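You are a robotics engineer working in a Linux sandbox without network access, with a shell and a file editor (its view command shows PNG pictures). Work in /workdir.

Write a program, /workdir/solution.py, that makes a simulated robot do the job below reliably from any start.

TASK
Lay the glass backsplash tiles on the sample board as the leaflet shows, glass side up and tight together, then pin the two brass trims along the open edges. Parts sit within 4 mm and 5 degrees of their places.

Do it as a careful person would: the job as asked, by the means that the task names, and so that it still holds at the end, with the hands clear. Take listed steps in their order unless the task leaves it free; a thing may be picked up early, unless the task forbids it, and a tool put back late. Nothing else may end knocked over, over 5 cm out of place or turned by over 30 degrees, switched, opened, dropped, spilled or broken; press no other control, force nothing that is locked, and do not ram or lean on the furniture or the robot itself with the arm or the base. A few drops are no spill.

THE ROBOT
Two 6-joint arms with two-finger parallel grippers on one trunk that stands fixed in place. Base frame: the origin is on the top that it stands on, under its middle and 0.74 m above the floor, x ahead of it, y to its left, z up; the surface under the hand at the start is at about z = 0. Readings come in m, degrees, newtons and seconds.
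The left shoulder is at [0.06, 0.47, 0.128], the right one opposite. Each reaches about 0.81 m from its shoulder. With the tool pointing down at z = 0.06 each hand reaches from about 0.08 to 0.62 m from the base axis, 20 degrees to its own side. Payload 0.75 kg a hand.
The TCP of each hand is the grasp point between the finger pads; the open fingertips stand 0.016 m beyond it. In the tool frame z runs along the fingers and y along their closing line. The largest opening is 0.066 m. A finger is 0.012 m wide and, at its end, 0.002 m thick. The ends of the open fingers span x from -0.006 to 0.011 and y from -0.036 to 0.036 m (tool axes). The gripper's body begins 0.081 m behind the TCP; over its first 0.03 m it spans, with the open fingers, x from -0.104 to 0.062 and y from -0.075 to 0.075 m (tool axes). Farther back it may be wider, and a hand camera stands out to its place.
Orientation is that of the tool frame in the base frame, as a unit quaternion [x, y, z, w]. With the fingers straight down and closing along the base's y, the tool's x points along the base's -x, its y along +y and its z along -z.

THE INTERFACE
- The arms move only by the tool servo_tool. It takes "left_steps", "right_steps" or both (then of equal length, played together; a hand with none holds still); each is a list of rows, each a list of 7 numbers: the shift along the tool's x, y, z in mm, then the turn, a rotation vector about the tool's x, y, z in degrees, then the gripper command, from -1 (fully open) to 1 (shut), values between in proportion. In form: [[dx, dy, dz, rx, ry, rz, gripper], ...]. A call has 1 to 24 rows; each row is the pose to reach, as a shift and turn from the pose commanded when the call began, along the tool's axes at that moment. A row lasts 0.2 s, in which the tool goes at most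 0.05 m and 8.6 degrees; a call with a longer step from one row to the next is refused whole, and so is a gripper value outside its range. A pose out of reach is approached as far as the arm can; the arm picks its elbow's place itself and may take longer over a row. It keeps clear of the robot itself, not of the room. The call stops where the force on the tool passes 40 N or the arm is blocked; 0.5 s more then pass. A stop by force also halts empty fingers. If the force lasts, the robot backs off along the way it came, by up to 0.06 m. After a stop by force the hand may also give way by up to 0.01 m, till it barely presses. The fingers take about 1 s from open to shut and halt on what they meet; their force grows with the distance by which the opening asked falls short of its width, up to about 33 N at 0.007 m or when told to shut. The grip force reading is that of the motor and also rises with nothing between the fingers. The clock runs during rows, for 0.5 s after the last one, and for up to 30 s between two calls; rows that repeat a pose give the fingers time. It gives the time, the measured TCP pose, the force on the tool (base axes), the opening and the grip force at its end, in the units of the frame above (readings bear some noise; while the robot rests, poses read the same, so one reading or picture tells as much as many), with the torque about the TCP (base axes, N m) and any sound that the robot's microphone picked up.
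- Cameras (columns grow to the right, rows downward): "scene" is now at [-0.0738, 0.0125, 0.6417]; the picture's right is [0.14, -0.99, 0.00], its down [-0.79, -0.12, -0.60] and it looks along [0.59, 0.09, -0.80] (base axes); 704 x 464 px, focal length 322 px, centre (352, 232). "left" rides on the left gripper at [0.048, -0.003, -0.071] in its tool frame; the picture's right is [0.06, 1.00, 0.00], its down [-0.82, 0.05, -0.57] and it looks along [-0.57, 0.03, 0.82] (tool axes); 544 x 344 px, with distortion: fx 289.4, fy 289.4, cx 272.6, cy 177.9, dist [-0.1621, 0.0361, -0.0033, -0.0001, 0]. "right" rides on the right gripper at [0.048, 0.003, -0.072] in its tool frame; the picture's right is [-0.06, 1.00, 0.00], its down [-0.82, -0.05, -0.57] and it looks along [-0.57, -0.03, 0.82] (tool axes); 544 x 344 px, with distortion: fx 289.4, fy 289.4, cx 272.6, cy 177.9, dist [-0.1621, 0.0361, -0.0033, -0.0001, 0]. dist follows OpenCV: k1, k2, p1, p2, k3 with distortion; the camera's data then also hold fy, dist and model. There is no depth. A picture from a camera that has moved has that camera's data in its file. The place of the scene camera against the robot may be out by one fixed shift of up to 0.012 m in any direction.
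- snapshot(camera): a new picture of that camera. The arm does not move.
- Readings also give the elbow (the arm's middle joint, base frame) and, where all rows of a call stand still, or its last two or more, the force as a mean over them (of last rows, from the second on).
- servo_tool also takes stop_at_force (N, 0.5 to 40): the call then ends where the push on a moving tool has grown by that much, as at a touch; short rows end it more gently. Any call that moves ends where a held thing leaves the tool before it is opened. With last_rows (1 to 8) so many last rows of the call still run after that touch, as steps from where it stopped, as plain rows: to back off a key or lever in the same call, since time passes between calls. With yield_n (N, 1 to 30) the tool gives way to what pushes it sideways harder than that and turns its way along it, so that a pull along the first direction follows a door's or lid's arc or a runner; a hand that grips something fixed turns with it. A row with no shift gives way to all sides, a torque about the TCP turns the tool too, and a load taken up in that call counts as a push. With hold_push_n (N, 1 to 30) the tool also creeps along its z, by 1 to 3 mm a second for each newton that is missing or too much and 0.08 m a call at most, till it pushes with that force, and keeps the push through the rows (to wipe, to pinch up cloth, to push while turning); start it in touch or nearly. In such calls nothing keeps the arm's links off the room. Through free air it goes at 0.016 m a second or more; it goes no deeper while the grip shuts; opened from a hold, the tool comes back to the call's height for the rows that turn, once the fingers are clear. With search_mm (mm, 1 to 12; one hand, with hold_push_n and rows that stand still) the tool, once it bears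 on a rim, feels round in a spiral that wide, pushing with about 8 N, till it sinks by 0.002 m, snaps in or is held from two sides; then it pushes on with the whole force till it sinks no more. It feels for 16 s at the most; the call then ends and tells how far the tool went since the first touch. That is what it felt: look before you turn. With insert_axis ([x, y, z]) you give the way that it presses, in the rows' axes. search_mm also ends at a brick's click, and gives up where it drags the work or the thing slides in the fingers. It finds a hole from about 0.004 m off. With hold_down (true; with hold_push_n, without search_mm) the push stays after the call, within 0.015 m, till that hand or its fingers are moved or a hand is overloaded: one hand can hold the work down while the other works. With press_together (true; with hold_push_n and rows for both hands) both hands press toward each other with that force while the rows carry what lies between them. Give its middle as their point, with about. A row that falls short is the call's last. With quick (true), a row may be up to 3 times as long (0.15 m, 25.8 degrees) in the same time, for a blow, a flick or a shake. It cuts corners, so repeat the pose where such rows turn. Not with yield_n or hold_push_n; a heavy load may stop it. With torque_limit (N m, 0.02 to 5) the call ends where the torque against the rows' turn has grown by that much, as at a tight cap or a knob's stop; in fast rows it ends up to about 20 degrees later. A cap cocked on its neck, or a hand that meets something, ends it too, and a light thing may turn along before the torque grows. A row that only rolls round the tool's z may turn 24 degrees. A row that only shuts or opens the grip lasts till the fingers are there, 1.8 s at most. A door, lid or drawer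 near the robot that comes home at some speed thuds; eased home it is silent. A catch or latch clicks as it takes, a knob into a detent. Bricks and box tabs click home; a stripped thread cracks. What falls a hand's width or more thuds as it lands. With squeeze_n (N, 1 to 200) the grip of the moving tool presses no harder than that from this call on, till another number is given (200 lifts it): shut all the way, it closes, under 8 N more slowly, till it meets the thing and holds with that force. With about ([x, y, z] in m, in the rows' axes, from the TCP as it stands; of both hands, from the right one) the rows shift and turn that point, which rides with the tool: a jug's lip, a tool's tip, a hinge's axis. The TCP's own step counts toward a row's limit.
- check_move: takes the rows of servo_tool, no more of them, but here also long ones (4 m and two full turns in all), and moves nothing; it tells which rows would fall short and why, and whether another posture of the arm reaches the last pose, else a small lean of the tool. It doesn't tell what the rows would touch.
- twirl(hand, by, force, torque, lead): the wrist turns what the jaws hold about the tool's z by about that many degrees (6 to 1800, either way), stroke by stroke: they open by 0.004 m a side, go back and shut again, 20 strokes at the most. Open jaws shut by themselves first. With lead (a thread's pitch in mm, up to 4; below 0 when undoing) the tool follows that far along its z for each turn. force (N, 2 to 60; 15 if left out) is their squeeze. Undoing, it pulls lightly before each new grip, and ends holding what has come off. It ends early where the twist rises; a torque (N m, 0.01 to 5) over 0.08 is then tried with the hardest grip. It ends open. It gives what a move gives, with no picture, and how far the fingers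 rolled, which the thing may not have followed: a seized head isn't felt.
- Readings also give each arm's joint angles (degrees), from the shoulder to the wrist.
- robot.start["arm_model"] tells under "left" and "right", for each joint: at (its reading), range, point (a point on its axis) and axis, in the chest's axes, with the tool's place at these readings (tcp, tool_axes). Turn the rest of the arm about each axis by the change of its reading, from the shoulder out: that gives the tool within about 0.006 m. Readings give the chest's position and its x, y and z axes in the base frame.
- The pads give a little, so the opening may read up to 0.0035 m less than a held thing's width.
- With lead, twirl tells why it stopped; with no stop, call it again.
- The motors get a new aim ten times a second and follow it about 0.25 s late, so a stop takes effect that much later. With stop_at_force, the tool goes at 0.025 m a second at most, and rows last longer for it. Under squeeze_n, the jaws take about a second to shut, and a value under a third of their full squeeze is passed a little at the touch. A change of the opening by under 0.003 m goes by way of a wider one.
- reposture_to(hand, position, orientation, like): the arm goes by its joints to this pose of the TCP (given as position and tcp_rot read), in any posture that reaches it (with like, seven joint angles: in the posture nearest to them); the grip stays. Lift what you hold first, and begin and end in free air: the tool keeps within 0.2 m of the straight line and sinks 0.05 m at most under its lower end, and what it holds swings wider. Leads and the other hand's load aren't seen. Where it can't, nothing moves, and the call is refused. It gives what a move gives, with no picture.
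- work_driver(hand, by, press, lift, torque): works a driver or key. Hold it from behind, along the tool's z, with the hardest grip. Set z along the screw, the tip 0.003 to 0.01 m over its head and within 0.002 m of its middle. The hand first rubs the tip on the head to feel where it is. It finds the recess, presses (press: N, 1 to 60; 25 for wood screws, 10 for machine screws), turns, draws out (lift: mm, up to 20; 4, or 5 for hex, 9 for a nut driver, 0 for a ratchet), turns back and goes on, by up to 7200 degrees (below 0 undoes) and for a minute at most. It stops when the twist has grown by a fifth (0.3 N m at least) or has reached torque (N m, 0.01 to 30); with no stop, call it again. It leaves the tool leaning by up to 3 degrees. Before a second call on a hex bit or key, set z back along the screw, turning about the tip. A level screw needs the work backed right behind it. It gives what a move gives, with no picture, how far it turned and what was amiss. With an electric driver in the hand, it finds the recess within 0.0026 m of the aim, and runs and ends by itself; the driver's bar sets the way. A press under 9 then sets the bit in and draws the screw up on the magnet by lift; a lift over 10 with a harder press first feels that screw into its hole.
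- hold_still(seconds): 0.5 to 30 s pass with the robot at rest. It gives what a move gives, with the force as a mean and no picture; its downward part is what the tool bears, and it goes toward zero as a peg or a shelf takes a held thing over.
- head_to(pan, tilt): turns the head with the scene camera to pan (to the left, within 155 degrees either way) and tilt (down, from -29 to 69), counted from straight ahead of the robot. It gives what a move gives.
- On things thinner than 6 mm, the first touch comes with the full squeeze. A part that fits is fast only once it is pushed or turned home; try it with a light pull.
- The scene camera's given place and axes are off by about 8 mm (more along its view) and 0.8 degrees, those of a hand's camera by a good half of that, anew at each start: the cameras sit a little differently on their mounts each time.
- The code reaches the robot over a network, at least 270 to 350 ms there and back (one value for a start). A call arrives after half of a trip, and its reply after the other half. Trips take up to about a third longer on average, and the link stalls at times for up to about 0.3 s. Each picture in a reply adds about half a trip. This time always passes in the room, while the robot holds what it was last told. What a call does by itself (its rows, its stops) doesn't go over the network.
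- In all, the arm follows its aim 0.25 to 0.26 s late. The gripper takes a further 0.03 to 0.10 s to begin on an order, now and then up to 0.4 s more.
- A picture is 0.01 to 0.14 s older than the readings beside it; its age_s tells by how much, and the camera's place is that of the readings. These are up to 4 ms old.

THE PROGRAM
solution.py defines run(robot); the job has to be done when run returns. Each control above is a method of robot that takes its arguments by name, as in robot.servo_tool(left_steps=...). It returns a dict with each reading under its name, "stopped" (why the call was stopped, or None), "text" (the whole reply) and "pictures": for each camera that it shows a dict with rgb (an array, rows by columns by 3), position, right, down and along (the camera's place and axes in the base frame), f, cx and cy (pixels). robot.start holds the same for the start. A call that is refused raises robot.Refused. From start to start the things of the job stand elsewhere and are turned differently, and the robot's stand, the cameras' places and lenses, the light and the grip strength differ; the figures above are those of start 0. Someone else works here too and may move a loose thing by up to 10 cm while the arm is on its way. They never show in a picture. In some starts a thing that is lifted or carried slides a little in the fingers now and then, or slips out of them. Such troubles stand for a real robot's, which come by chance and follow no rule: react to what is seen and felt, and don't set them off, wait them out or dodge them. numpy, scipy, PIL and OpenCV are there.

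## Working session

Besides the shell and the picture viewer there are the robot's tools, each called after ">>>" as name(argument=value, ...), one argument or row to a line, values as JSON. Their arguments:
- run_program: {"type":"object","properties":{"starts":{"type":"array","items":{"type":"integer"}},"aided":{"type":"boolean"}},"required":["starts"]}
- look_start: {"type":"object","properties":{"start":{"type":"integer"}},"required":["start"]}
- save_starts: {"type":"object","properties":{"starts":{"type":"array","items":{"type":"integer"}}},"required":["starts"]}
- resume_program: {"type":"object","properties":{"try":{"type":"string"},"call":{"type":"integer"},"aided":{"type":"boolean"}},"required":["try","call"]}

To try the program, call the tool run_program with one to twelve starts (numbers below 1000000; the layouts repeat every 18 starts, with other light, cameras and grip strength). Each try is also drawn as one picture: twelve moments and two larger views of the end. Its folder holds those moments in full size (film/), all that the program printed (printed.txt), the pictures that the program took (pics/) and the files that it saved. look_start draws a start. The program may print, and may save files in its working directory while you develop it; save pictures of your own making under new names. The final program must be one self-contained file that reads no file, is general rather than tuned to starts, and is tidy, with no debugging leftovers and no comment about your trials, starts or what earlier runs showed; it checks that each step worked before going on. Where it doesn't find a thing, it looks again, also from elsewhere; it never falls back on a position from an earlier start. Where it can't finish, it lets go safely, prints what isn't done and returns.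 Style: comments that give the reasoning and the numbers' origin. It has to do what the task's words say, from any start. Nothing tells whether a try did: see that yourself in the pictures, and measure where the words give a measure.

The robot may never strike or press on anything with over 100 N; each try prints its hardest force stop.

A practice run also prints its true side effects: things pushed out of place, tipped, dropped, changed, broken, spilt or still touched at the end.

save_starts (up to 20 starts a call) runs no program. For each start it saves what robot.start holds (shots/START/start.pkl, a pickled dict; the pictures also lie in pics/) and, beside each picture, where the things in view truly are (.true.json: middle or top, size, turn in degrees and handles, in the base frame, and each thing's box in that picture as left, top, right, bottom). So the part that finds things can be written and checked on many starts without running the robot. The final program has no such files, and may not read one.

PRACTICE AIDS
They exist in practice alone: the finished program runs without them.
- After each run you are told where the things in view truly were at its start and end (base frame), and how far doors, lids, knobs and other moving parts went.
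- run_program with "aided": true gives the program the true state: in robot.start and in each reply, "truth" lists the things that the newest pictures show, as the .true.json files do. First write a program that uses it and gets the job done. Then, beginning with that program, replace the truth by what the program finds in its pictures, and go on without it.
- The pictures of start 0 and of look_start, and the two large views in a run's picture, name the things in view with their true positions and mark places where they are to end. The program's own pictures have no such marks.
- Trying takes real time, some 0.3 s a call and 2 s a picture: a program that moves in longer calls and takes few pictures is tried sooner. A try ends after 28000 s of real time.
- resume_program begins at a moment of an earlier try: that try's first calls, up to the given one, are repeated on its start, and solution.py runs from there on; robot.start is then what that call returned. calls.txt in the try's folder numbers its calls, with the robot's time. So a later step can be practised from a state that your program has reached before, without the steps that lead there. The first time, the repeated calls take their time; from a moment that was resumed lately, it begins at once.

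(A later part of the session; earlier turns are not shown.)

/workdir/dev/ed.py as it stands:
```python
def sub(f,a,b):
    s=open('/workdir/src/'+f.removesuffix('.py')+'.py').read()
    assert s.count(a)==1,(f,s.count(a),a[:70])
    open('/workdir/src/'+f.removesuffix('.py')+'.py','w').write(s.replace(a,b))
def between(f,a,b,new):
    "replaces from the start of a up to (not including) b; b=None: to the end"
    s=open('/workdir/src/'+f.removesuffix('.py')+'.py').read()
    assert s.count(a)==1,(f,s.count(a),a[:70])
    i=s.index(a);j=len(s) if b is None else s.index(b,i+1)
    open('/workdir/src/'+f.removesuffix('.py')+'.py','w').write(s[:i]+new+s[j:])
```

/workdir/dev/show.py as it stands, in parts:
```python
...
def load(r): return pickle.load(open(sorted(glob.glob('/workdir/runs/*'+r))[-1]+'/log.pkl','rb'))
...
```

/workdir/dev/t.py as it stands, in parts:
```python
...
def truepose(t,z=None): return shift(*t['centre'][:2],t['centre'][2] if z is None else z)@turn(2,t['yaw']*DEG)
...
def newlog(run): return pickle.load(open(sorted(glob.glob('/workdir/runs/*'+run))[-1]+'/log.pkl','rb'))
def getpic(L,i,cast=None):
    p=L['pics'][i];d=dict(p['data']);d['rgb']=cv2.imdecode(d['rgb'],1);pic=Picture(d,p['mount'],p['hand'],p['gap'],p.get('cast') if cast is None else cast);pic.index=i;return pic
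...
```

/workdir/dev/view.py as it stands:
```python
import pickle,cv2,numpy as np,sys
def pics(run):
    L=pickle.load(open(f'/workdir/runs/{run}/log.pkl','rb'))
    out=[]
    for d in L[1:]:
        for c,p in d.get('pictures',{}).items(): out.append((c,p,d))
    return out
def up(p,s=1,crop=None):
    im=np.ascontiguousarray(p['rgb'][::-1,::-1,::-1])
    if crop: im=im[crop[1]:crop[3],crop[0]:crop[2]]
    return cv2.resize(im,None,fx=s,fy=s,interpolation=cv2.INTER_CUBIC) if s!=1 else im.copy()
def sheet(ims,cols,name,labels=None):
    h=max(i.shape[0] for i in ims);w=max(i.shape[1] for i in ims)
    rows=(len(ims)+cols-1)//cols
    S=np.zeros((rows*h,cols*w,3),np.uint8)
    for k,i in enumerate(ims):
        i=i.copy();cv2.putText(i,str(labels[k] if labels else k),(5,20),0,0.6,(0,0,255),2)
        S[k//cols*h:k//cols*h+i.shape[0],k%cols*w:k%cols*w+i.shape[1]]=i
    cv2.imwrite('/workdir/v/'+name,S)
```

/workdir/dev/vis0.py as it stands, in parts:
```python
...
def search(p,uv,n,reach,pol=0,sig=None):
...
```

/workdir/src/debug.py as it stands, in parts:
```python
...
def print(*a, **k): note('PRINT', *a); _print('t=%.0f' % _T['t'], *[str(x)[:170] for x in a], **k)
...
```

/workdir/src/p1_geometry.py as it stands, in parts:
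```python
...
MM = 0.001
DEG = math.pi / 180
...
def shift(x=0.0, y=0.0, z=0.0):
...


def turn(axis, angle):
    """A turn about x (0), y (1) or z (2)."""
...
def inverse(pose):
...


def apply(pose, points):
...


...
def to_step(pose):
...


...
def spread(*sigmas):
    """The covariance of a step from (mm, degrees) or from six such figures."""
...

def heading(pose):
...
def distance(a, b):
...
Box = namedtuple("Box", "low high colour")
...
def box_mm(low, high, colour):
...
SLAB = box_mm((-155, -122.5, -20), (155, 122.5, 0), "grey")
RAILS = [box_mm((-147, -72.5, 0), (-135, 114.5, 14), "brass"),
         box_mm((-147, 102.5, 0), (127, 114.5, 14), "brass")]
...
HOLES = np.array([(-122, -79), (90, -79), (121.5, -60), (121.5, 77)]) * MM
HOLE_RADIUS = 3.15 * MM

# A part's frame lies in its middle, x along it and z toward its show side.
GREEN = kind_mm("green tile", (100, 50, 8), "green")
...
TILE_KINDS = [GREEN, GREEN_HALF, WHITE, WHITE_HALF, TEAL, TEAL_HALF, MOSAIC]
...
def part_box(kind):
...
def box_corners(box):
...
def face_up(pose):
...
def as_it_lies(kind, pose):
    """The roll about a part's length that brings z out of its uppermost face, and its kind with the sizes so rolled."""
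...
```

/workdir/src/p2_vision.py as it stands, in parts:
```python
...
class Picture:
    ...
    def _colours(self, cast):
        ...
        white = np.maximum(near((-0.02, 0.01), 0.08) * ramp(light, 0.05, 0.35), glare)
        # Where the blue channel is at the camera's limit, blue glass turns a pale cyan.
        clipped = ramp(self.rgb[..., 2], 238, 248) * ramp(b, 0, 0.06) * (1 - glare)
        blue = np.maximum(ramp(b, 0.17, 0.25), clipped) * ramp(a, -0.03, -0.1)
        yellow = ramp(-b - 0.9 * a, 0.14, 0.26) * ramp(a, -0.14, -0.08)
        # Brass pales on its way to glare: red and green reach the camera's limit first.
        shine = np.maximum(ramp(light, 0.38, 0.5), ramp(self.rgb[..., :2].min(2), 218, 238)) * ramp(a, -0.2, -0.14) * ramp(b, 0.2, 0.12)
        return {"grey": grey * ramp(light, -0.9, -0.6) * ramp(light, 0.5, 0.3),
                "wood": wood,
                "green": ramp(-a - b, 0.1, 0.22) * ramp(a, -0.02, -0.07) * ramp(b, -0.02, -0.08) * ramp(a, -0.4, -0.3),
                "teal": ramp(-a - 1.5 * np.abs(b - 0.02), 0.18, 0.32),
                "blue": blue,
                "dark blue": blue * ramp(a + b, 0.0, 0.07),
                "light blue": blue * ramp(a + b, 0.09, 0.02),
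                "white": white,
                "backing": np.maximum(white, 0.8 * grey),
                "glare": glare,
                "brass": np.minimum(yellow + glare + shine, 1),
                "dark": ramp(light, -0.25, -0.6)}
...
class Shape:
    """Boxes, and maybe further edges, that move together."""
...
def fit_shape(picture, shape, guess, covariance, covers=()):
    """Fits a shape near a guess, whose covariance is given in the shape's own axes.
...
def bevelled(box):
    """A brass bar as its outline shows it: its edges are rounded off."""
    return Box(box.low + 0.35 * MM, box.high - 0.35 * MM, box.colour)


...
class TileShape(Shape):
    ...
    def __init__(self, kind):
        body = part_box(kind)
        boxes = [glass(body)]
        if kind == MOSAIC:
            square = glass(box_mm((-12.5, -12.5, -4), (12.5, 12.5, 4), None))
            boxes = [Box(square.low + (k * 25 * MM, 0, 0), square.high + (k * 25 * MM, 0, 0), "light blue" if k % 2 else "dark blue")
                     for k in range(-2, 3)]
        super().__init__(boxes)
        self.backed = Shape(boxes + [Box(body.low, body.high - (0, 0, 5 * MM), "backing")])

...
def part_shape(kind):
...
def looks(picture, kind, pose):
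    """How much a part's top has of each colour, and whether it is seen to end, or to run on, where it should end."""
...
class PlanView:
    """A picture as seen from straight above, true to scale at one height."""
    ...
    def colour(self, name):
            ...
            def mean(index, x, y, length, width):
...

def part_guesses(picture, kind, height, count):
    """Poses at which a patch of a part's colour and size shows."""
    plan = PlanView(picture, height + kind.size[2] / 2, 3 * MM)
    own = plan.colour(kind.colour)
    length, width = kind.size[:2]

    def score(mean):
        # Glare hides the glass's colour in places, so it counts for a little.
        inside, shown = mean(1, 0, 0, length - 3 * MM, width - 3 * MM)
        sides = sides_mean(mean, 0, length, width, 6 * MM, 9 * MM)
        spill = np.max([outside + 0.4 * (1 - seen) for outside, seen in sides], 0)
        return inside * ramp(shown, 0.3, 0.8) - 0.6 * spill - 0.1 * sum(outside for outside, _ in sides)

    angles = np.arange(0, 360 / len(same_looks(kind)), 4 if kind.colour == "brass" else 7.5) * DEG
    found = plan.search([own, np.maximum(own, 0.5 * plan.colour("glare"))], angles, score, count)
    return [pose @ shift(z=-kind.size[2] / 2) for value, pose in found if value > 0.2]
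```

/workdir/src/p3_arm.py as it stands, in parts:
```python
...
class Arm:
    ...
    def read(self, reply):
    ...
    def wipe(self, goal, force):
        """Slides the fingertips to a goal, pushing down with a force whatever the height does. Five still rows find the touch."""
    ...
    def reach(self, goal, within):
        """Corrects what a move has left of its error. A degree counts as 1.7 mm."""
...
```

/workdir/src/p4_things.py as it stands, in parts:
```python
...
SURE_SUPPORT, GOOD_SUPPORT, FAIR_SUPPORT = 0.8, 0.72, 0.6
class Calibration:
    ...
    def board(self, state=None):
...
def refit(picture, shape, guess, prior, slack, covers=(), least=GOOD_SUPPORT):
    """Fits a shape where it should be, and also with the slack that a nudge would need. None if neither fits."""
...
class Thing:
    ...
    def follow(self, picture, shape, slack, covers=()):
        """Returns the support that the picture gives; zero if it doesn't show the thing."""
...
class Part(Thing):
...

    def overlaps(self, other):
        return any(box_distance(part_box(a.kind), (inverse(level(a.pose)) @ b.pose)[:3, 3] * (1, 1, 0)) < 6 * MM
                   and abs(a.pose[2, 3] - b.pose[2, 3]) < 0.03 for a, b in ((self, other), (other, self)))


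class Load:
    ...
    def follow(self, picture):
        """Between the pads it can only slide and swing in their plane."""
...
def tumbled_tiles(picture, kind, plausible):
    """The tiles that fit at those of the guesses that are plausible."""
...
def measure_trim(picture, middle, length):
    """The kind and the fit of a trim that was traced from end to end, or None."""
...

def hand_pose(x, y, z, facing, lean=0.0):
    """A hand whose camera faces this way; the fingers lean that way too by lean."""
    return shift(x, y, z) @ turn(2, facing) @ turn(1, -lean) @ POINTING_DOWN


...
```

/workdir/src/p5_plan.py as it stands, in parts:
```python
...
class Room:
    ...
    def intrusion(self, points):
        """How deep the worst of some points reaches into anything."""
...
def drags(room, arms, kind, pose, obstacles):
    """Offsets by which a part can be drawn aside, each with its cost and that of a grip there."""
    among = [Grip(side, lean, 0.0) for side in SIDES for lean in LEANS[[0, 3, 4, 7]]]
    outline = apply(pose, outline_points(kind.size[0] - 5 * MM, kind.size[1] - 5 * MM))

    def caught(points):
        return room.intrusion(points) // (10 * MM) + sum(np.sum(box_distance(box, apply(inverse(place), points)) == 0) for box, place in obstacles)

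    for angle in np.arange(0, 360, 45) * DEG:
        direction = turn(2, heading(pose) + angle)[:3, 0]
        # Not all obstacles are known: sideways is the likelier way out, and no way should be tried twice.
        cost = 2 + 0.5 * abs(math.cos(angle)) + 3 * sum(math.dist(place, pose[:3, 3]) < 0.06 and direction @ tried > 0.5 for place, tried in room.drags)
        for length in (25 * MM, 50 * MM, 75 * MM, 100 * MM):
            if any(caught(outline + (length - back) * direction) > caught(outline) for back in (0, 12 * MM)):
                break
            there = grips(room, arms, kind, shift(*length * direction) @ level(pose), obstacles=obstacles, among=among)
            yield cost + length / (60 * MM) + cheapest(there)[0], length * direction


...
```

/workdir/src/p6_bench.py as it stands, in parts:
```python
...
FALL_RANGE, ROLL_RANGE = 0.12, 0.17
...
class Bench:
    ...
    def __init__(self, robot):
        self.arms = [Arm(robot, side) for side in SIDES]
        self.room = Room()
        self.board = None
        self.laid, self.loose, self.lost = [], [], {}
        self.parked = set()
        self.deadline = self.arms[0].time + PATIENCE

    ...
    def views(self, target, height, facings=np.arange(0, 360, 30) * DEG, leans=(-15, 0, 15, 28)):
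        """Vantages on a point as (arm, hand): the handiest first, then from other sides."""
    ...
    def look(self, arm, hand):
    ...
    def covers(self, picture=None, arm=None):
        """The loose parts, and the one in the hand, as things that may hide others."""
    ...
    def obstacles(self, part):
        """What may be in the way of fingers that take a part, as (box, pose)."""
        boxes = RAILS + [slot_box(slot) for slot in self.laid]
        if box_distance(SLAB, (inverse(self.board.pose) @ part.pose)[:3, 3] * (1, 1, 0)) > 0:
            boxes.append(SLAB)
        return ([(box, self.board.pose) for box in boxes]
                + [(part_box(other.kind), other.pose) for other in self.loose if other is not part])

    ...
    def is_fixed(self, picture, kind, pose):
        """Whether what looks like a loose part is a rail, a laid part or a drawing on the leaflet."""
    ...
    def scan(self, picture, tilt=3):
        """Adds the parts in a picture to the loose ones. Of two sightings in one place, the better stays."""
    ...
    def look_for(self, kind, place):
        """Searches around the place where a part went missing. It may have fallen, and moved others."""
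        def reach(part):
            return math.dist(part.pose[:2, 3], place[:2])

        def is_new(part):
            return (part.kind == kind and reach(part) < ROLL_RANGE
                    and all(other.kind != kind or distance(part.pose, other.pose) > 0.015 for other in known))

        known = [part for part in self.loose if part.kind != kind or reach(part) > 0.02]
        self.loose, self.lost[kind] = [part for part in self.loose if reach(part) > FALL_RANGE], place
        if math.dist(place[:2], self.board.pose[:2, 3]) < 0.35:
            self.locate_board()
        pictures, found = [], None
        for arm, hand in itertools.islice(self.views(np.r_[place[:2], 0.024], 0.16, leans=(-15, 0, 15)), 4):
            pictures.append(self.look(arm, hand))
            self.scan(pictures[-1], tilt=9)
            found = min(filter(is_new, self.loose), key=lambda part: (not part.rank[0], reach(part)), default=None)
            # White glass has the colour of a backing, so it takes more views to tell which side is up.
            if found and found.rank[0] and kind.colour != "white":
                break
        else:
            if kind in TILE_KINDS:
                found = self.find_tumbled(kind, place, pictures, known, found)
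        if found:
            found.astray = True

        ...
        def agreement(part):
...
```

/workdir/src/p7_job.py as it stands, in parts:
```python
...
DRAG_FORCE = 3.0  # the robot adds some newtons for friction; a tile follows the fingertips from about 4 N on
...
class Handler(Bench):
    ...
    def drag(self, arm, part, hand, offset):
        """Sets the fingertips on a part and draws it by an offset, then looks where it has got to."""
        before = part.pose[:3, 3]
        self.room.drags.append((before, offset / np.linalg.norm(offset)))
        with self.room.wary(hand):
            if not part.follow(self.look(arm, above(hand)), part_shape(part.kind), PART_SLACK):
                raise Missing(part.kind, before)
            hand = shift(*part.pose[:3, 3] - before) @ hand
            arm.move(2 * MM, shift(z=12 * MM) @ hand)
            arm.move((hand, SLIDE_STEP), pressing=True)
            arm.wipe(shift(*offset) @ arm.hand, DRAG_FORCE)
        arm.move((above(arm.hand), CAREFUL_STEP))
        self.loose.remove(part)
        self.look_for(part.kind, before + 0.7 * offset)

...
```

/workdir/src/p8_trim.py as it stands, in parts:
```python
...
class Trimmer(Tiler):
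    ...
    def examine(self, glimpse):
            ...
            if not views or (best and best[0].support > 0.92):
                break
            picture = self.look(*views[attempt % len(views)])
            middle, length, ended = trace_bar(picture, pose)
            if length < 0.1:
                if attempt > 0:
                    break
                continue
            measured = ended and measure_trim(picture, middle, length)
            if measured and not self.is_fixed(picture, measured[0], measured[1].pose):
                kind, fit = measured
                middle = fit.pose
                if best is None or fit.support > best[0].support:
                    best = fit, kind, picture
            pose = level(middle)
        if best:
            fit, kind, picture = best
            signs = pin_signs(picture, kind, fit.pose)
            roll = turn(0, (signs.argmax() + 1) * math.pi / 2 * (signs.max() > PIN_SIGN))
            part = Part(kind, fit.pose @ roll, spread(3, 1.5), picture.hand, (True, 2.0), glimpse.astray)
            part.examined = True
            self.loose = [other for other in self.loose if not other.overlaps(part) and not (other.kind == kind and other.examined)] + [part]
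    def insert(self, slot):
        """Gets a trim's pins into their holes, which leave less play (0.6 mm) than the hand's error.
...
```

```bash
cd /workdir && export OMP_NUM_THREADS=1; timeout 100 python3 dev/show.py 031_start7 31,34,35,031_start12/36,44,55 3 1 && for s in 0; do echo == $s; cut -c1-170 runs/031_start$s/notes.txt | grep -v locate_board | awk '{t=substr($2,3)+0} (t>1180&&t<1420)||t>1790' | head -50; done; python3 - <<'E'
import json,glob
for f in sorted(glob.glob('/workdir/shots/[0-5]/pics/*scene*.true.json'))[:6]+sorted(glob.glob('/workdir/shots/[0-5]/*.true.json'))[:3]:
    d=json.load(open(f));d=d if isinstance(d,list) else d.get('things',d)
    print([(t['name'],t.get('size')) for t in d if 'board' in t['name']])
E
```

```text
== 0
473 t=1202 p133 examine teal  [333. 284.  15.] ->
483 t=1227 p136 look_for teal tile [330. 301.  14.] -> [334. 284.  20.] tilt 24  TRUE [339. 284.  15.] tilt 25
483 t=1227 p136 drag left teal tile [333. 284.  14.] by [-4. 25.  0.]
488 t=1237 p138 PRINT Trouble: the left fingers came down on something
491 t=1242 p139 pick False left teal tile [337. 283.  12.] lean 0 gap 65.9
501 t=1266 p142 look_for teal tile [334. 300.  12.] -> [335. 285.  19.] tilt 24  TRUE [341. 285.  14.] tilt 26
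501 t=1266 p142 drag left teal tile [336. 284.  14.] by [-5. 25.  0.]
506 t=1277 p144 PRINT Trouble: the left fingers came down on something
517 t=1303 p147 look_for teal tile [333. 301.  15.] -> [338. 287.   1.] tilt 4  TRUE [342. 289.   4.] tilt 0
517 t=1303 p147 drag left teal tile [337. 284.  16.] by [-5. 25.  0.]
527 t=1327 p150 look_for teal tile [335. 304.   1.] -> [337. 304.   3.] tilt 2  TRUE [341. 306.   4.] tilt 0
527 t=1327 p150 drag left teal tile [338. 288.   2.] by [-5. 24.  0.]
532 t=1338 p152 PRINT Trouble: the left fingers came down on something
542 t=1357 p154 pick True left teal tile [335. 305.   4.] lean 16 gap 48.7
546 t=1367 p155 lower [ 0.6  0.4  1.4  0.2 -0.5  0.1]
555 t=1391 p156 push teal tile [0. 1. 0.] [  0. -14.   0.]
557 t=1393 p157 inspect teal tile [ 0.7 -0.3 -0.1 -0.  -0.   0.1]
557 t=1393 p157 insist SAVE tile teal tile
565 t=1412 p159 pick True left teal half tile [599. 457.  26.] lean 8 gap 48.4
727 t=1797 p204 pick True right long brass trim [ 339. -397.   16.] lean -23 gap 11.1
728 t=1801 p204 DROP long brass trim row 13 of 28 [ 300. -110.  126.]
737 t=1822 p208 look_for long brass trim [ 300. -110.  126.] -> [ 318. -210.   29.] tilt 10  TRUE [ 322. -206.   26.] tilt 11
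745 t=1837 p212 examine long  [ 318. -210.   29.] ->
753 t=1858 p215 examine long  [ 354. -296.    7.] ->
775 t=1897 p225 examine long  [ 334. -207.   -6.] ->
791 t=1933 p233 look_for long brass trim [ 300. -110.  126.] -> [ 314. -207.   26.] tilt 4  TRUE [ 322. -206.   26.] tilt 11
799 t=1945 p237 examine long  [ 314. -207.   26.] ->
799 t=1945 p237 PRINT Trouble: no long brass trim was found
821 t=1984 p247 examine long  [ 336. -207.   -7.] ->
837 t=2019 p255 look_for long brass trim [ 300. -110.  126.] -> [ 315. -207.   26.] tilt 4  TRUE [ 322. -206.   26.] tilt 11
845 t=2031 p259 examine long  [ 315. -207.   26.] ->
845 t=2031 p259 PRINT Trouble: no long brass trim was found
845 t=2031 p259 PRINT FAILED after 12 drops, 12 laid: test: not found
[('sample board', [0.31, 0.245, 0.034]), ('trim board', [0.24, 0.32, 0.029]), ('tile board', [0.24, 0.32, 0.022])]
[('sample board', [0.31, 0.245, 0.034]), ('tile board', [0.24, 0.32, 0.022]), ('trim board', [0.24, 0.32, 0.029])]
[('sample board', [0.31, 0.245, 0.034]), ('tile board', [0.24, 0.32, 0.022]), ('trim board', [0.24, 0.32, 0.029])]
[('sample board', [0.31, 0.245, 0.034]), ('trim board', [0.24, 0.32, 0.029]), ('tile board', [0.24, 0.32, 0.022])]
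[('sample board', [0.31, 0.245, 0.034]), ('trim board', [0.24, 0.32, 0.029]), ('tile board', [0.24, 0.32, 0.022])]
[('sample board', [0.31, 0.245, 0.034]), ('trim board', [0.24, 0.32, 0.029]), ('tile board', [0.24, 0.32, 0.022])]
```

View /workdir/v/a.png

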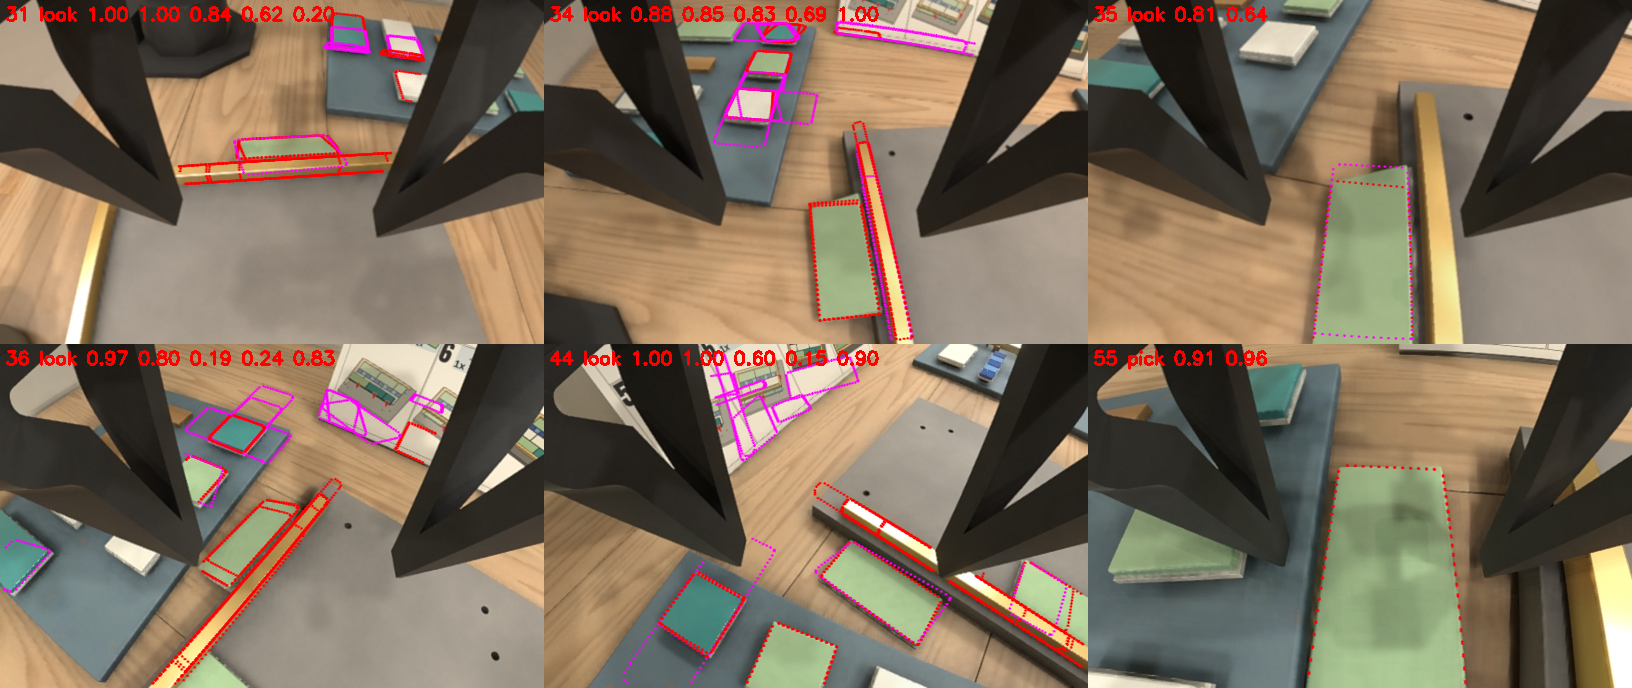

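```bash
cd /workdir && ctx(){ echo "== $1"; cut -c1-150 runs/031_start$1/notes.txt | grep -v "locate_board\|SAVE" | awk -v a=$2 -v b=$3 '{t=substr($2,3)+0} t>=a&&t<=b'; }; ctx 1 1340 1400; ctx 1 1720 1800; ctx 3 880 1110; ctx 3 1850 1900; ctx 5 1130 1290; ctx 5 1840 1950; ctx 5 2040 2130; ctx 13 1220 1300; ctx 13 1460 1500;  ctx 14 1350 1400
```

```text
== 1
602 t=1372 p145 PRINT Trouble: the left arm fell short of its goal
== 1
814 t=1724 p179 pin signs [0.2 3.7 2.3]
814 t=1724 p179 seat_error short 0.9 TRUE [ 0.  -0.2] z0 y0 t0 B[313, 116]
819 t=1740 p180 press
821 t=1744 p181 pin signs [3.4 1.7 2.3]
821 t=1744 p181 seat_error short 1.0 TRUE [ 0.  -0.2] z0 y0 t0 B[313, 116]
823 t=1748 p182 pin signs [3.1 1.  1.7]
823 t=1748 p182 examine long  [ 225. -336.   17.] -> long  [ 227.2 -336.3   15.5    0.     0.     0.7] up 1
834 t=1765 p184 pick True right long brass trim [ 227. -336.   15.] lean -16 gap 11.4
834 t=1765 p184 PRINT Trouble: the right arm can't reach [0.2 0.1 0.1]
838 t=1777 p185 lower [-0.2 -0.3 -1.1  0.1 -0.1 -0. ]
839 t=1781 p185 set_down [  40. -105.   16.    0.    0.    0.]
843 t=1793 p186 pin signs [3.2 0.2 2.4]
843 t=1793 p186 examine long  [207.  84.  34.] -> long  [206.7  83.7  36.7  -0.   -0.  -94.1] up 1
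== 3
327 t=912 p101 pick True left white half tile [329. 241.  11.] lean 0 gap 48.3
331 t=923 p102 lower [ 1.3 -0.9  5.3 -0.4 -0.4  0.1]
340 t=946 p103 push white half tile [0. 1. 0.] [  0. -14.   0.]
350 t=964 p108 inspect white half tile None
350 t=964 p108 PRINT Trouble: the white half tile is no longer at [0.4 0.1 0. ]
361 t=999 p113 find_tumbled white half tile (array([421.,  98.,  34.]), 'tilt 3')
361 t=999 p113 look_for white half tile [427. 100.  25.] -> [421.  98.  34.] tilt 3  TRUE [423.  98.  24.] tilt 180
369 t=1043 p115 PRINT Trouble: the fingers shut to 0 mm on the white half tile
381 t=1076 p120 find_tumbled white half tile (array([426.,  99.,  38.]), 'tilt 3')
381 t=1076 p120 look_for white half tile [425.  99.  32.] -> [426.  99.  38.] tilt 3  TRUE [423.  98.  24.] tilt 180
== 3
768 t=1872 p185 PRINT Trouble: the left arm fell short of its goal
== 5
401 t=1133 p121 push white half tile [0. 1. 0.] [  0. -14.   0.]
405 t=1139 p123 inspect white half tile [ 0.8 -0.9  0.4  0.   0.  -0.1]
413 t=1159 p125 pick True right white tile [ 417. -224.   25.] lean 30 gap 48.8
417 t=1169 p126 lower [ 2.7 -1.3  1.2 -0.5 -0.3  0.3]
427 t=1198 p127 push white tile [0. 1. 0.] [  0. -14.   0.]
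429 t=1200 p128 inspect white tile [ 0.7  0.5 -0.  -0.1 -0.  -0.1]
432 t=1211 p129 PRINT Trouble: the white tile is no longer at [ 0.5 -0.   0. ]
438 t=1226 p132 find_tumbled white tile None
438 t=1226 p132 look_for white tile [516. -43.   9.] ->
441 t=1239 p133 examine white [349. 545.  28.] ->
449 t=1258 p135 pick True left white tile [350. 547.  27.] lean 8 gap 48.9
450 t=1264 p135 DROP white tile row 8 of 21 [346. 228.  62.]
== 5
692 t=1853 p200 pick True right short brass trim [248.  21.  39.] lean 8 gap 11.2
696 t=1863 p201 lower [ 1.1  1.9  2.5  0.5 -0.2 -0.1]
712 t=1900 p203 pin signs [3.8 2.8 0.2]
712 t=1900 p203 seat_error short 8.0 TRUE [-0.1 -2.4] z5 y-2 t3 B[350, 96]
712 t=1900 p203 PRINT Trouble: the short brass trim doesn't sit in its holes
714 t=1903 p204 pin signs [3.5 4.5 1.9]
714 t=1903 p204 examine short [366. -29.  26.] -> short [371.1 -35.3  39.2   0.    0.    3.2] up 1
721 t=1918 p206 pick True right short brass trim [364. -30.  36.] lean 8 gap 11.3
725 t=1926 p207 lower [ 0.7  1.2  2.5  0.3 -0.3  0. ]
== 5
780 t=2058 p223 pin signs [14.6  0.   1.7]
780 t=2058 p223 examine long  [ 112. -141.   23.] -> long  [ 113.  -127.2   17.7    0.     0.    72.3] up 1
832 t=2090 p226 PRINT Trouble: the fingers shut to 0 mm on the long brass trim
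846 t=2124 p231 look_for long brass trim [ 103. -152.   26.] -> [ 114. -126.    5.] tilt 7 ? TRUE [ 111. -122.    6.] tilt 90
== 13
461 t=1220 p129 inspect green tile [ 0.  -0.4  0.2  0.   0.   0.2]
546 t=1264 p130 PRINT Trouble: the left arm fell short of its goal
626 t=1264 p130 PRINT Trouble: no hand can bring the teal tile to its place
== 13
769 t=1462 p149 look_for teal half tile [365. 166.  65.] -> [335.  30.  20.] tilt 15  TRUE [397. 254.   4.] tilt 0
772 t=1485 p150 PRINT Trouble: the teal half tile is no longer at [0.3 0.  0. ]
== 14
843 t=1364 p133 push white tile [0. 1. 0.] [-0.  -1.2 -0. ]
845 t=1366 p134 inspect white tile [ 0.3  0.5  0.  -0.  -0.   0.2]
847 t=1374 p134 PRINT Trouble: the left arm fell short of its goal
854 t=1388 p136 pick True left green tile [557. 454.  28.] lean -16 gap 49.2
855 t=1392 p136 DROP green tile row 7 of 24 [313. 454.  71.]
858 t=1396 p137 look_for green tile [313. 454.  71.] -> [392. 452.  28.] tilt 5  TRUE [389. 454.  26.] tilt 0
```

```bash
cd /workdir && export OMP_NUM_THREADS=1; ctx(){ echo "== $1"; cut -c1-150 runs/031_start$1/notes.txt | grep -v "locate_board\|SAVE" | awk -v a=$2 -v b=$3 '{t=substr($2,3)+0} t>=a&&t<=b'; }; ctx 3 820 900; ctx 3 1110 1260; ctx 8 400 470;ctx 8 610 700;  ctx 9 490 800; ctx 14 640 720; grep -l "fell short" runs/02[45]*/notes.txt; python3 - <<'E'
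exec(open('/workdir/dev/t.py').read())
L=newlog('031_start7')
for a,c in zip(L['calls'],L['calls'][1:]):
    if 'hold_push_n' in c['args']: print(c['n'],np.array(c['args']['left_steps'][-1][:3]),(np.array(c['reply']['left_position'])-a['reply']['left_position'])*1e3,c['reply']['left_contact_force'],round(c['reply']['time_s']-a['reply']['time_s'],1))
E
```

```text
== 3
307 t=831 p94 pick True left white half tile [291. 322.  29.] lean 0 gap 48.7
308 t=834 p94 DROP white half tile row 3 of 14 [357. 208.  65.]
320 t=868 p99 find_tumbled white half tile (array([331., 240.,  16.]), 'tilt 2')
320 t=868 p99 look_for white half tile [357. 208.  65.] -> [331. 240.  16.] tilt 2  TRUE [328. 238.   4.] tilt 180
== 3
384 t=1116 p121 pick False left white half tile [426. 102.  33.] lean 8 gap 65.9
402 t=1168 p127 find_tumbled white half tile (array([408.,  97.,  22.]), 'tilt 180')
402 t=1168 p127 look_for white half tile [409.  98.  33.] -> [408.  97.  22.] tilt 180  TRUE [405.  95.  24.] tilt 180
402 t=1168 p127 drag left white half tile [426. 102.  33.] by [-24.  -6.   0.]
402 t=1168 p127 handover 2.6 left [-0. -0.] [369.8  92.7 222.7] [ -27.    21.5  113.8 -111.1   87.5   64.8] [ 45.6  31.3  70.7  77.7  48.9 -14.1]
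409 t=1213 p129 pick True left white half tile [409.  96.  24.] lean -180 gap 48.5
411 t=1218 p130 follow in hand FAILED
425 t=1257 p133 lower [ 0.9 -1.2  2.1 -0.4 -0.2  0.2]
== 8
169 t=410 p51 look_for green half tile [256.  53.  65.] -> [286. 129.   3.] tilt 6  TRUE [290. 127.   4.] tilt 0
178 t=433 p54 PRINT Trouble: the right fingers came down on something
== 8
256 t=620 p71 pick True right blue mosaic strip [ 376. -327.   26.] lean 0 gap 23.8
257 t=623 p71 DROP blue mosaic strip row 5 of 10 [ 357. -124.   67.]
264 t=637 p74 look_for blue mosaic strip [ 357. -124.   67.] -> [ 362. -189.   24.] tilt 18  TRUE [ 361. -192.   24.] tilt 0
269 t=650 p76 PRINT Trouble: the right fingers came down on something
275 t=660 p78 PRINT Trouble: the right fingers came down on something
281 t=669 p80 PRINT Trouble: the right fingers came down on something
== 9
209 t=512 p64 look_for blue mosaic strip [ 337. -155.   65.] -> [ 306. -203.   17.] tilt 13  TRUE [ 307. -201.   18.] tilt 0
214 t=524 p66 PRINT Trouble: the right fingers came down on something
220 t=535 p68 PRINT Trouble: the right fingers came down on something
230 t=552 p70 pick True right blue mosaic strip [ 306. -203.   18.] lean -8 gap 24.0
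234 t=563 p71 lower [-0.9 -0.7  2.6 -0.2  0.3  0. ]
241 t=579 p72 PRINT Trouble: the right fingers came down on something
246 t=588 p73 PRINT Trouble: the right fingers came down on something
252 t=604 p74 PRINT Trouble: the left fingers came down on something
257 t=614 p75 PRINT Trouble: the left fingers came down on something
262 t=623 p76 PRINT Trouble: the left fingers came down on something
268 t=639 p77 PRINT Trouble: the right fingers came down on something
275 t=655 p78 push blue mosaic strip [0. 1. 0.] [ -0.7 -17.7   3.4]
281 t=671 p79 push blue mosaic strip [-1.  0.  0.] [-0.7 -0.   0. ]
281 t=671 p79 slide_in blue mosaic strip
283 t=673 p80 inspect blue mosaic strip [-0.4 -0.1  0.2 -0.   0.  -0. ]
285 t=678 p81 PRINT Trouble: the blue mosaic strip is no longer at [ 0.3 -0.2  0. ]
296 t=713 p86 find_tumbled blue mosaic strip None
296 t=713 p86 look_for blue mosaic strip [ 342. -246.   24.] ->
300 t=735 p87 PRINT Trouble: the blue mosaic strip is no longer at [ 0.5 -0.   0. ]
304 t=742 p89 look_for blue mosaic strip [485.  -8.  22.] -> [475. -32.  31.] tilt 15  TRUE [472. -22.  36.] tilt 18
309 t=754 p91 PRINT Trouble: the left fingers came down on something
318 t=776 p93 pick True right blue mosaic strip [473. -26.  38.] lean -16 gap 23.6
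319 t=780 p93 DROP blue mosaic strip row 12 of 40 [383. -24. 133.]
== 14
386 t=641 p70 DROP blue mosaic strip row 11 of 23 [251. -46.  65.]
393 t=655 p73 look_for blue mosaic strip [251. -46.  65.] -> [280. -88.   3.] tilt 15  TRUE [276. -87.   4.] tilt 0
420 t=676 p75 PRINT Trouble: the right fingers came down on something
437 t=694 p77 PRINT Trouble: the fingers shut to 0 mm on the blue mosaic strip
runs/025_start12/notes.txt
runs/025_start4/notes.txt
82 [-17.25  17.55  -1.31] [ -2.8  24.7 -10.2] [-1.7, 0.9, 1.1] 4.1
99 [18.06 16.76 -3.8 ] [-3.8 23.4 -7.9] [0.6, -0.5, 2.6] 4.1
110 [17.56 16.36 -3.24] [-3.3 22.7 -7.9] [-0.2, -0.4, 1.0] 4.1
121 [18.17 16.66 -2.68] [-3.6 23.1 -7.8] [-1.0, 2.2, 1.9] 4.0
132 [18.1  17.18 -2.31] [-3.3 23.2 -9.9] [0.9, -1.0, 2.2] 4.1
153 [17.92 16.97 -2.42] [ -3.1  23.2 -10.1] [0.6, -0.4, 1.8] 4.1
184 [ 16.92 -18.07  -2.85] [-18.4  -3.1  -0.2] [3.0, 5.8, 8.2] 4.1
215 [17.65 17.65 -2.77] [-2.3 23.7 -9.6] [0.9, -0.1, 2.2] 4.0
225 [-44.91  46.     0.72] [60.7 10.   0.3] [-8.7, 7.1, 6.7] 5.6
226 [-6.58  6.69 -3.61] [10.1  1.7 -0.2] [-5.6, 4.7, 1.2] 2.1
236 [-45.75  46.78  -1.66] [61.9  8.9  0.6] [-10.9, 7.5, 7.3] 5.6
237 [-23.54  23.88  -4.86] [35.2  4.8 -0.4] [-2.0, 1.3, 3.8] 3.5
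```

```bash
cd /workdir && export OMP_NUM_THREADS=1 && python3 - <<'E'
import sys;sys.path.insert(0,'dev')
from ed import *
sub('p1_geometry','''HOLE_RADIUS = 3.15 * MM
''','''HOLE_RADIUS = 3.15 * MM
TRAY = box_mm((-160, -120, -14), (160, 120, 0), "tray")
''')
sub('p2_vision','''                "wood": wood,
''','''                "wood": wood,
                "tray": tray,
''')
sub('p2_vision','''[Box(body.low, body.high - (0, 0, 5 * MM), "backing")]''','''[bevelled(Box(body.low, body.high - (0, 0, 5 * MM), "backing"))]''')
sub('p2_vision','''"""A brass bar as its outline shows it: its edges are rounded off."""''','''"""A box as its outline shows it if its edges are rounded off."""''')
sub('p2_vision','''def part_guesses(picture, kind, height, count):''','''def tray_guesses(picture):
    """Poses at which a tray covers much of its own colour, and little of the table's or the board's."""
    plan = PlanView(picture, -TRAY.low[2], 5 * MM)
    own = plan.colour("tray") - plan.colour("wood") - 0.5 * plan.colour("grey")
    found = plan.search([own], np.arange(0, 180, 3) * DEG, lambda mean: np.multiply(*mean(0, 0, 0, *(TRAY.high - TRAY.low)[:2])), 1)
    return [pose for value, pose in found if value > 0.05]


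def part_guesses(picture, kind, height, count):''')
sub('p4_things','''def hand_pose(x, y, z''','''def find_trays(pictures, covers):
    """The poses of the trays that some pictures show, each by the picture that shows most of its outline."""
    fits = [fit_shape(picture, Shape([bevelled(TRAY)]), guess, spread(6, 6, 2, 0.5, 0.5, 3), covers)
            for picture in pictures for guess in tray_guesses(picture)]
    poses = []
    for fit in sorted(fits, key=lambda fit: -fit.support * fit.seen):
        if fit.support > GOOD_SUPPORT and fit.seen > 150 and all(distance(fit.pose, pose) > 0.2 for pose in poses):
            poses.append(fit.pose)
    return poses


def hand_pose(x, y, z''')
sub('p6_bench','''        self.board = None
''','''        self.board, self.trays = None, []
''')
sub('p6_bench','''        return ([(box, self.board.pose) for box in boxes]
''','''        # A tray stands in the way only of a part that reaches down to the table.
        on_table = apply(part.pose, box_corners(part_box(part.kind)))[:, 2].min() < 7 * MM
        return ([(box, self.board.pose) for box in boxes] + [(TRAY, pose) for pose in self.trays if on_table]
''')
between('p6_bench','''        pictures, found = [], None''',None,'''        pictures = []
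        # One view leaves a tile's tilt unsure. A trim will be examined anyway, so a glimpse of it is enough.
        for arm, hand in itertools.islice(self.views(np.r_[place[:2], 0.024], 0.16, leans=(-15, 0, 15)), 4):
            if kind in TILE_KINDS or not any(map(is_new, self.loose)):
                pictures.append(self.look(arm, hand))
                self.scan(pictures[-1], tilt=9)
        found = min(filter(is_new, self.loose), key=lambda part: (not part.rank[0], reach(part)), default=None)
        if kind in TILE_KINDS:
            found = self.find_tumbled(kind, place, pictures, known, found)
        if found:
            found.astray = True
        self.trays = find_trays(pictures, self.covers() + [(box, self.board.pose) for box in [SLAB] + RAILS])

    def find_tumbled(self, kind, place, pictures, known, sighted):
        """The tile near a place, however it lies, that several pictures agree on best; else the one sighted face up, if any."""
        def plausible(pose):
            return math.dist(pose[:2, 3], place[:2]) < ROLL_RANGE and not self.room.intrusion(pose[None, :3, 3])

        def alike(part, others):
            return [other for other in others if other.kind.colour in (kind.colour, "white") and other.overlaps(part)]

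        parts = [part for picture in pictures for part in tumbled_tiles(picture, kind, plausible) if not alike(part, known)
                 and not any(self.is_fixed(picture, kind._replace(colour=colour), part.pose) for colour in (kind.colour, "white"))]
        score, best = max(((part.agreement(pictures), part) for part in [sighted] + parts if part), key=lambda pair: pair[0], default=(0, None))
        if not score:
            return sighted
        self.loose = [other for other in self.loose if other not in alike(best, self.loose)] + [best]
        best.examined = True
        return best
''')
sub('p4_things','''    def overlaps(self, other):''','''    def agreement(self, pictures):
        """Follows the part through some pictures. Tells how well two or more of them show it in one and the same place."""
        seen = [(support, self.pose[:3, 3]) for picture in pictures if (support := self.follow(picture, part_shape(self.kind), 0))]
        if sum(support > GOOD_SUPPORT for support, _ in seen) < 2:
            return 0.0
        middle = np.mean([place for _, place in seen], 0)
        score = sum((support - FAIR_SUPPORT) * math.exp(-(math.dist(place, middle) / (8 * MM)) ** 2) for support, place in seen)
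        # The outline of a backing also fits a tile that lies face up, so it has to fit clearly better.
        return score * (1 if face_up(self.pose) else 0.85)

    def overlaps(self, other):''')
sub('p5_plan','''for length in (25 * MM, 50 * MM, 75 * MM, 100 * MM):
            if any(caught(outline + (length - back) * direction) > caught(outline) for back in (0, 12 * MM)):''','''for length in np.array([10, 25, 50, 75, 100]) * MM:
            if any(caught(outline + share * length * direction) > caught(outline) for share in (0.8, 1)):''')
sub('p7_job','''            arm.wipe(shift(*offset) @ arm.hand, DRAG_FORCE)
''','''            # The arm trails by 7 mm. On a leaning part the fingertips have to sink with its slope, or they lose their hold.
            roll, lying = as_it_lies(part.kind, part.pose)
            way, normal = offset * (1 + 7 * MM / np.linalg.norm(offset)), (part.pose @ roll)[:3, 2]
            lowest = apply(part.pose, box_corners(part_box(part.kind)))[:, 2].min() + lying.size[2]
            arm.wipe(shift(*way[:2], max(-way @ normal / normal[2], lowest - hand[2, 3])) @ arm.hand, DRAG_FORCE)
''')
sub('p8_trim','''            measured = ended and measure_trim(picture, middle, length)
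''','''            measured = ended and measure_trim(picture, middle, length)
            if not measured and glimpse.astray:
                # One that has fallen may lie too aslant to be traced, but then its kind is known.
                fit = refit(picture, part_shape(glimpse.kind), glimpse.pose, spread(4, 3), spread(12, 6), least=SURE_SUPPORT)
                measured = fit and looks(picture, glimpse.kind, fit.pose).whole and (glimpse.kind, fit)
''')
E
cat > dev/ttray.py <<'E'
exec(open('/workdir/dev/t.py').read())
E_=[];n=0;miss=0
for run in sys.argv[1:]:
    L=newlog(run);P=L['pics']
    idx=[i for i,p in enumerate(P) if p['where'].endswith('look_for>look')]
    for i in idx[::2][:10]:
        pic=getpic(L,i);B=P[i]['board'];t0=time.time()
        cov=[(b,B) for b in [SLAB]+RAILS]
        T=[t for t in P[i]['truth'] if t['name'] in('tile board','trim board')]
        F=find_trays([pic],cov);out=[]
        for p in F:
            t=min(T,key=lambda t:math.dist(t['centre'][:2],p[:2,3]),default=None)
            if t is None: out.append('FALSE');continue
            s=to_step(inverse(truepose(t,.014)@turn(2,math.pi/2))@p)*U;s[5]=(heading(p)/DEG-t['yaw'])%180-90;out.append(np.round(s[[0,1,2,5]]))
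        print(run,i,len(T),out,'%.1fs'%(time.time()-t0),flush=True)
E
ls -la runs/02[245]*/log.pkl runs/030*/log.pkl | awk '{print $9}' | tr '\n' ' '; (timeout 400 python3 dev/ttray.py 031_start7 031_start12 > /tmp/n0 2>&1 & timeout 400 python3 dev/ttum.py > /tmp/n1 2>&1; wait); cat /tmp/n0 /tmp/n1
```

```text
runs/022_start1/log.pkl runs/022_start11/log.pkl runs/022_start12/log.pkl runs/022_start13/log.pkl runs/022_start14/log.pkl runs/022_start16/log.pkl runs/022_start4/log.pkl runs/022_start5/log.pkl runs/022_start8/log.pkl runs/022_start9/log.pkl runs/024_start14/log.pkl runs/024_start37/log.pkl runs/024_start38/log.pkl runs/024_start42/log.pkl runs/024_start46/log.pkl runs/024_start48/log.pkl runs/024_start49/log.pkl runs/024_start51/log.pkl runs/024_start52/log.pkl runs/024_start53/log.pkl runs/024_start9/log.pkl runs/025_start0/log.pkl runs/025_start1/log.pkl runs/025_start12/log.pkl runs/025_start2/log.pkl runs/025_start5/log.pkl runs/030_start0/log.pkl 031_start7 28 2 [] 0.0s
031_start7 30 2 [array([-50., -58.,   1.,  89.])] 0.0s
031_start7 34 2 [array([ 9., -4., -1., -2.])] 0.0s
031_start7 41 2 [array([ 7., -5.,  1., -1.])] 0.0s
031_start7 47 2 [array([ 7., -5.,  1., -1.])] 0.0s
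031_start7 59 2 [array([ 8., -5.,  0., -2.])] 0.0s
031_start7 69 2 [array([ 6., -5., -0., -2.])] 0.0s
031_start12 35 2 [array([-5.,  3.,  0., -0.])] 0.0s
031_start12 41 2 [array([-4., -0.,  0., -0.])] 0.0s
031_start12 47 2 [array([38., 40.,  0., 90.])] 0.0s
031_start12 53 2 [array([-3.,  0.,  0., -0.])] 0.0s
Traceback (most recent call last):
  File "/workdir/dev/ttum.py", line 25, in <module>
    for a in (('022_start3',50,'blue mosaic strip'),('025_start2',44,'green half tile'),('025_start7',154,'teal half tile'),('025_start5',64,'blue mosaic strip'),('025_start1',27,'green tile')): case(*a)
                                                                                                                                                                                                   ~~~~^^^^
  File "/workdir/dev/ttum.py", line 5, in case
    L=newlog(run);P=L['pics'];idx=[]
  File "<string>", line 35, in newlog
FileNotFoundError: [Errno 2] No such file or directory: '/workdir/runs/022_start3/log.pkl'
```

```bash
cd /workdir; ls; ls src dev runs | head -150; wc -l src/*.py; cat build.sh
```

```text
__pycache__
build.sh
dev
old
pics
runs
shots
solution.py
src
start0
v
dev:
an1.py
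an2.py
an3.py
an4.py
an5.py
an6.py
an7.py
an8.py
bg.py
boardfit.pkl
drops.py
e1.py
e2.py
e3.py
e4.py
e5.py
e6.py
e7.py
ed.py
ehead.py
explib.py
feas.py
final.py
fingerfit.pkl
intr.py
jm.py
jm2.py
jm3.py
kin0.py
lay.py
lint.py
mkset.py
mosaic.py
moved.py
nearfit.py
nearfit2.py
nearfit3.py
nearfit4.py
plot.py
pushes.py
seqs.py
show.py
stiff.py
stops.py
t.py
tb1.py
tcol.py
tcol2.py
tfollow.py
thand.py
thand2.py
tilegeo.py
tneg.py
tp1.py
tplan.py
tplan2.py
tscan.py
tseat.py
ttray.py
ttrim.py
ttum.py
ttum2.py
ttum3.py
view.py
vis0.py
wall.py
x_after.py
x_drag.py
x_drop.py
x_exam.py
x_near.py
x_near2.py
x_probe.py
x_rec.py
x_stiff.py
x_trim1.py
zoom.py

runs:
002_start1
003_start0
004_start13
004_start2
004_start3
005_start3
006_start4
007_start4
008_start29
008_start4
009_start4
010_start4
011_start4
012_start0
012_start10
012_start15
012_start2
012_start3
012_start6
013_start10
013_start15
014_start0
014_start10
014_start15
014_start2
014_start3
015_start3
016_start3
017_start0
018_start0
019_start0
020_start21
020_start23
020_start24
020_start27
020_start32
020_start34
021_start0
022_start1
022_start11
022_start12
022_start13
022_start14
022_start16
022_start3
022_start4
022_start5
022_start7
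022_start8
022_start9
023_start1
024_start14
024_start37
024_start38
024_start39
024_start42
024_start46
024_start48
024_start49
024_start51
024_start52
024_start53
024_start9
025_start0
025_start1
025_start10
025_start12
025_start15
025_start2
025_start4
   153 src/debug.py
   291 src/p1_geometry.py
   493 src/p2_vision.py
   174 src/p3_arm.py
   288 src/p4_things.py
   318 src/p5_plan.py
   278 src/p6_bench.py
   355 src/p7_job.py
   150 src/p8_trim.py
    63 src/p9_run.py
  2563 total
#!/bin/bash
# build.sh [extra files...]: concatenates the parts into solution.py
cd /workdir; cat src/p?_*.py "$@" > solution.py; python3 -m py_compile solution.py && wc -l solution.py
```

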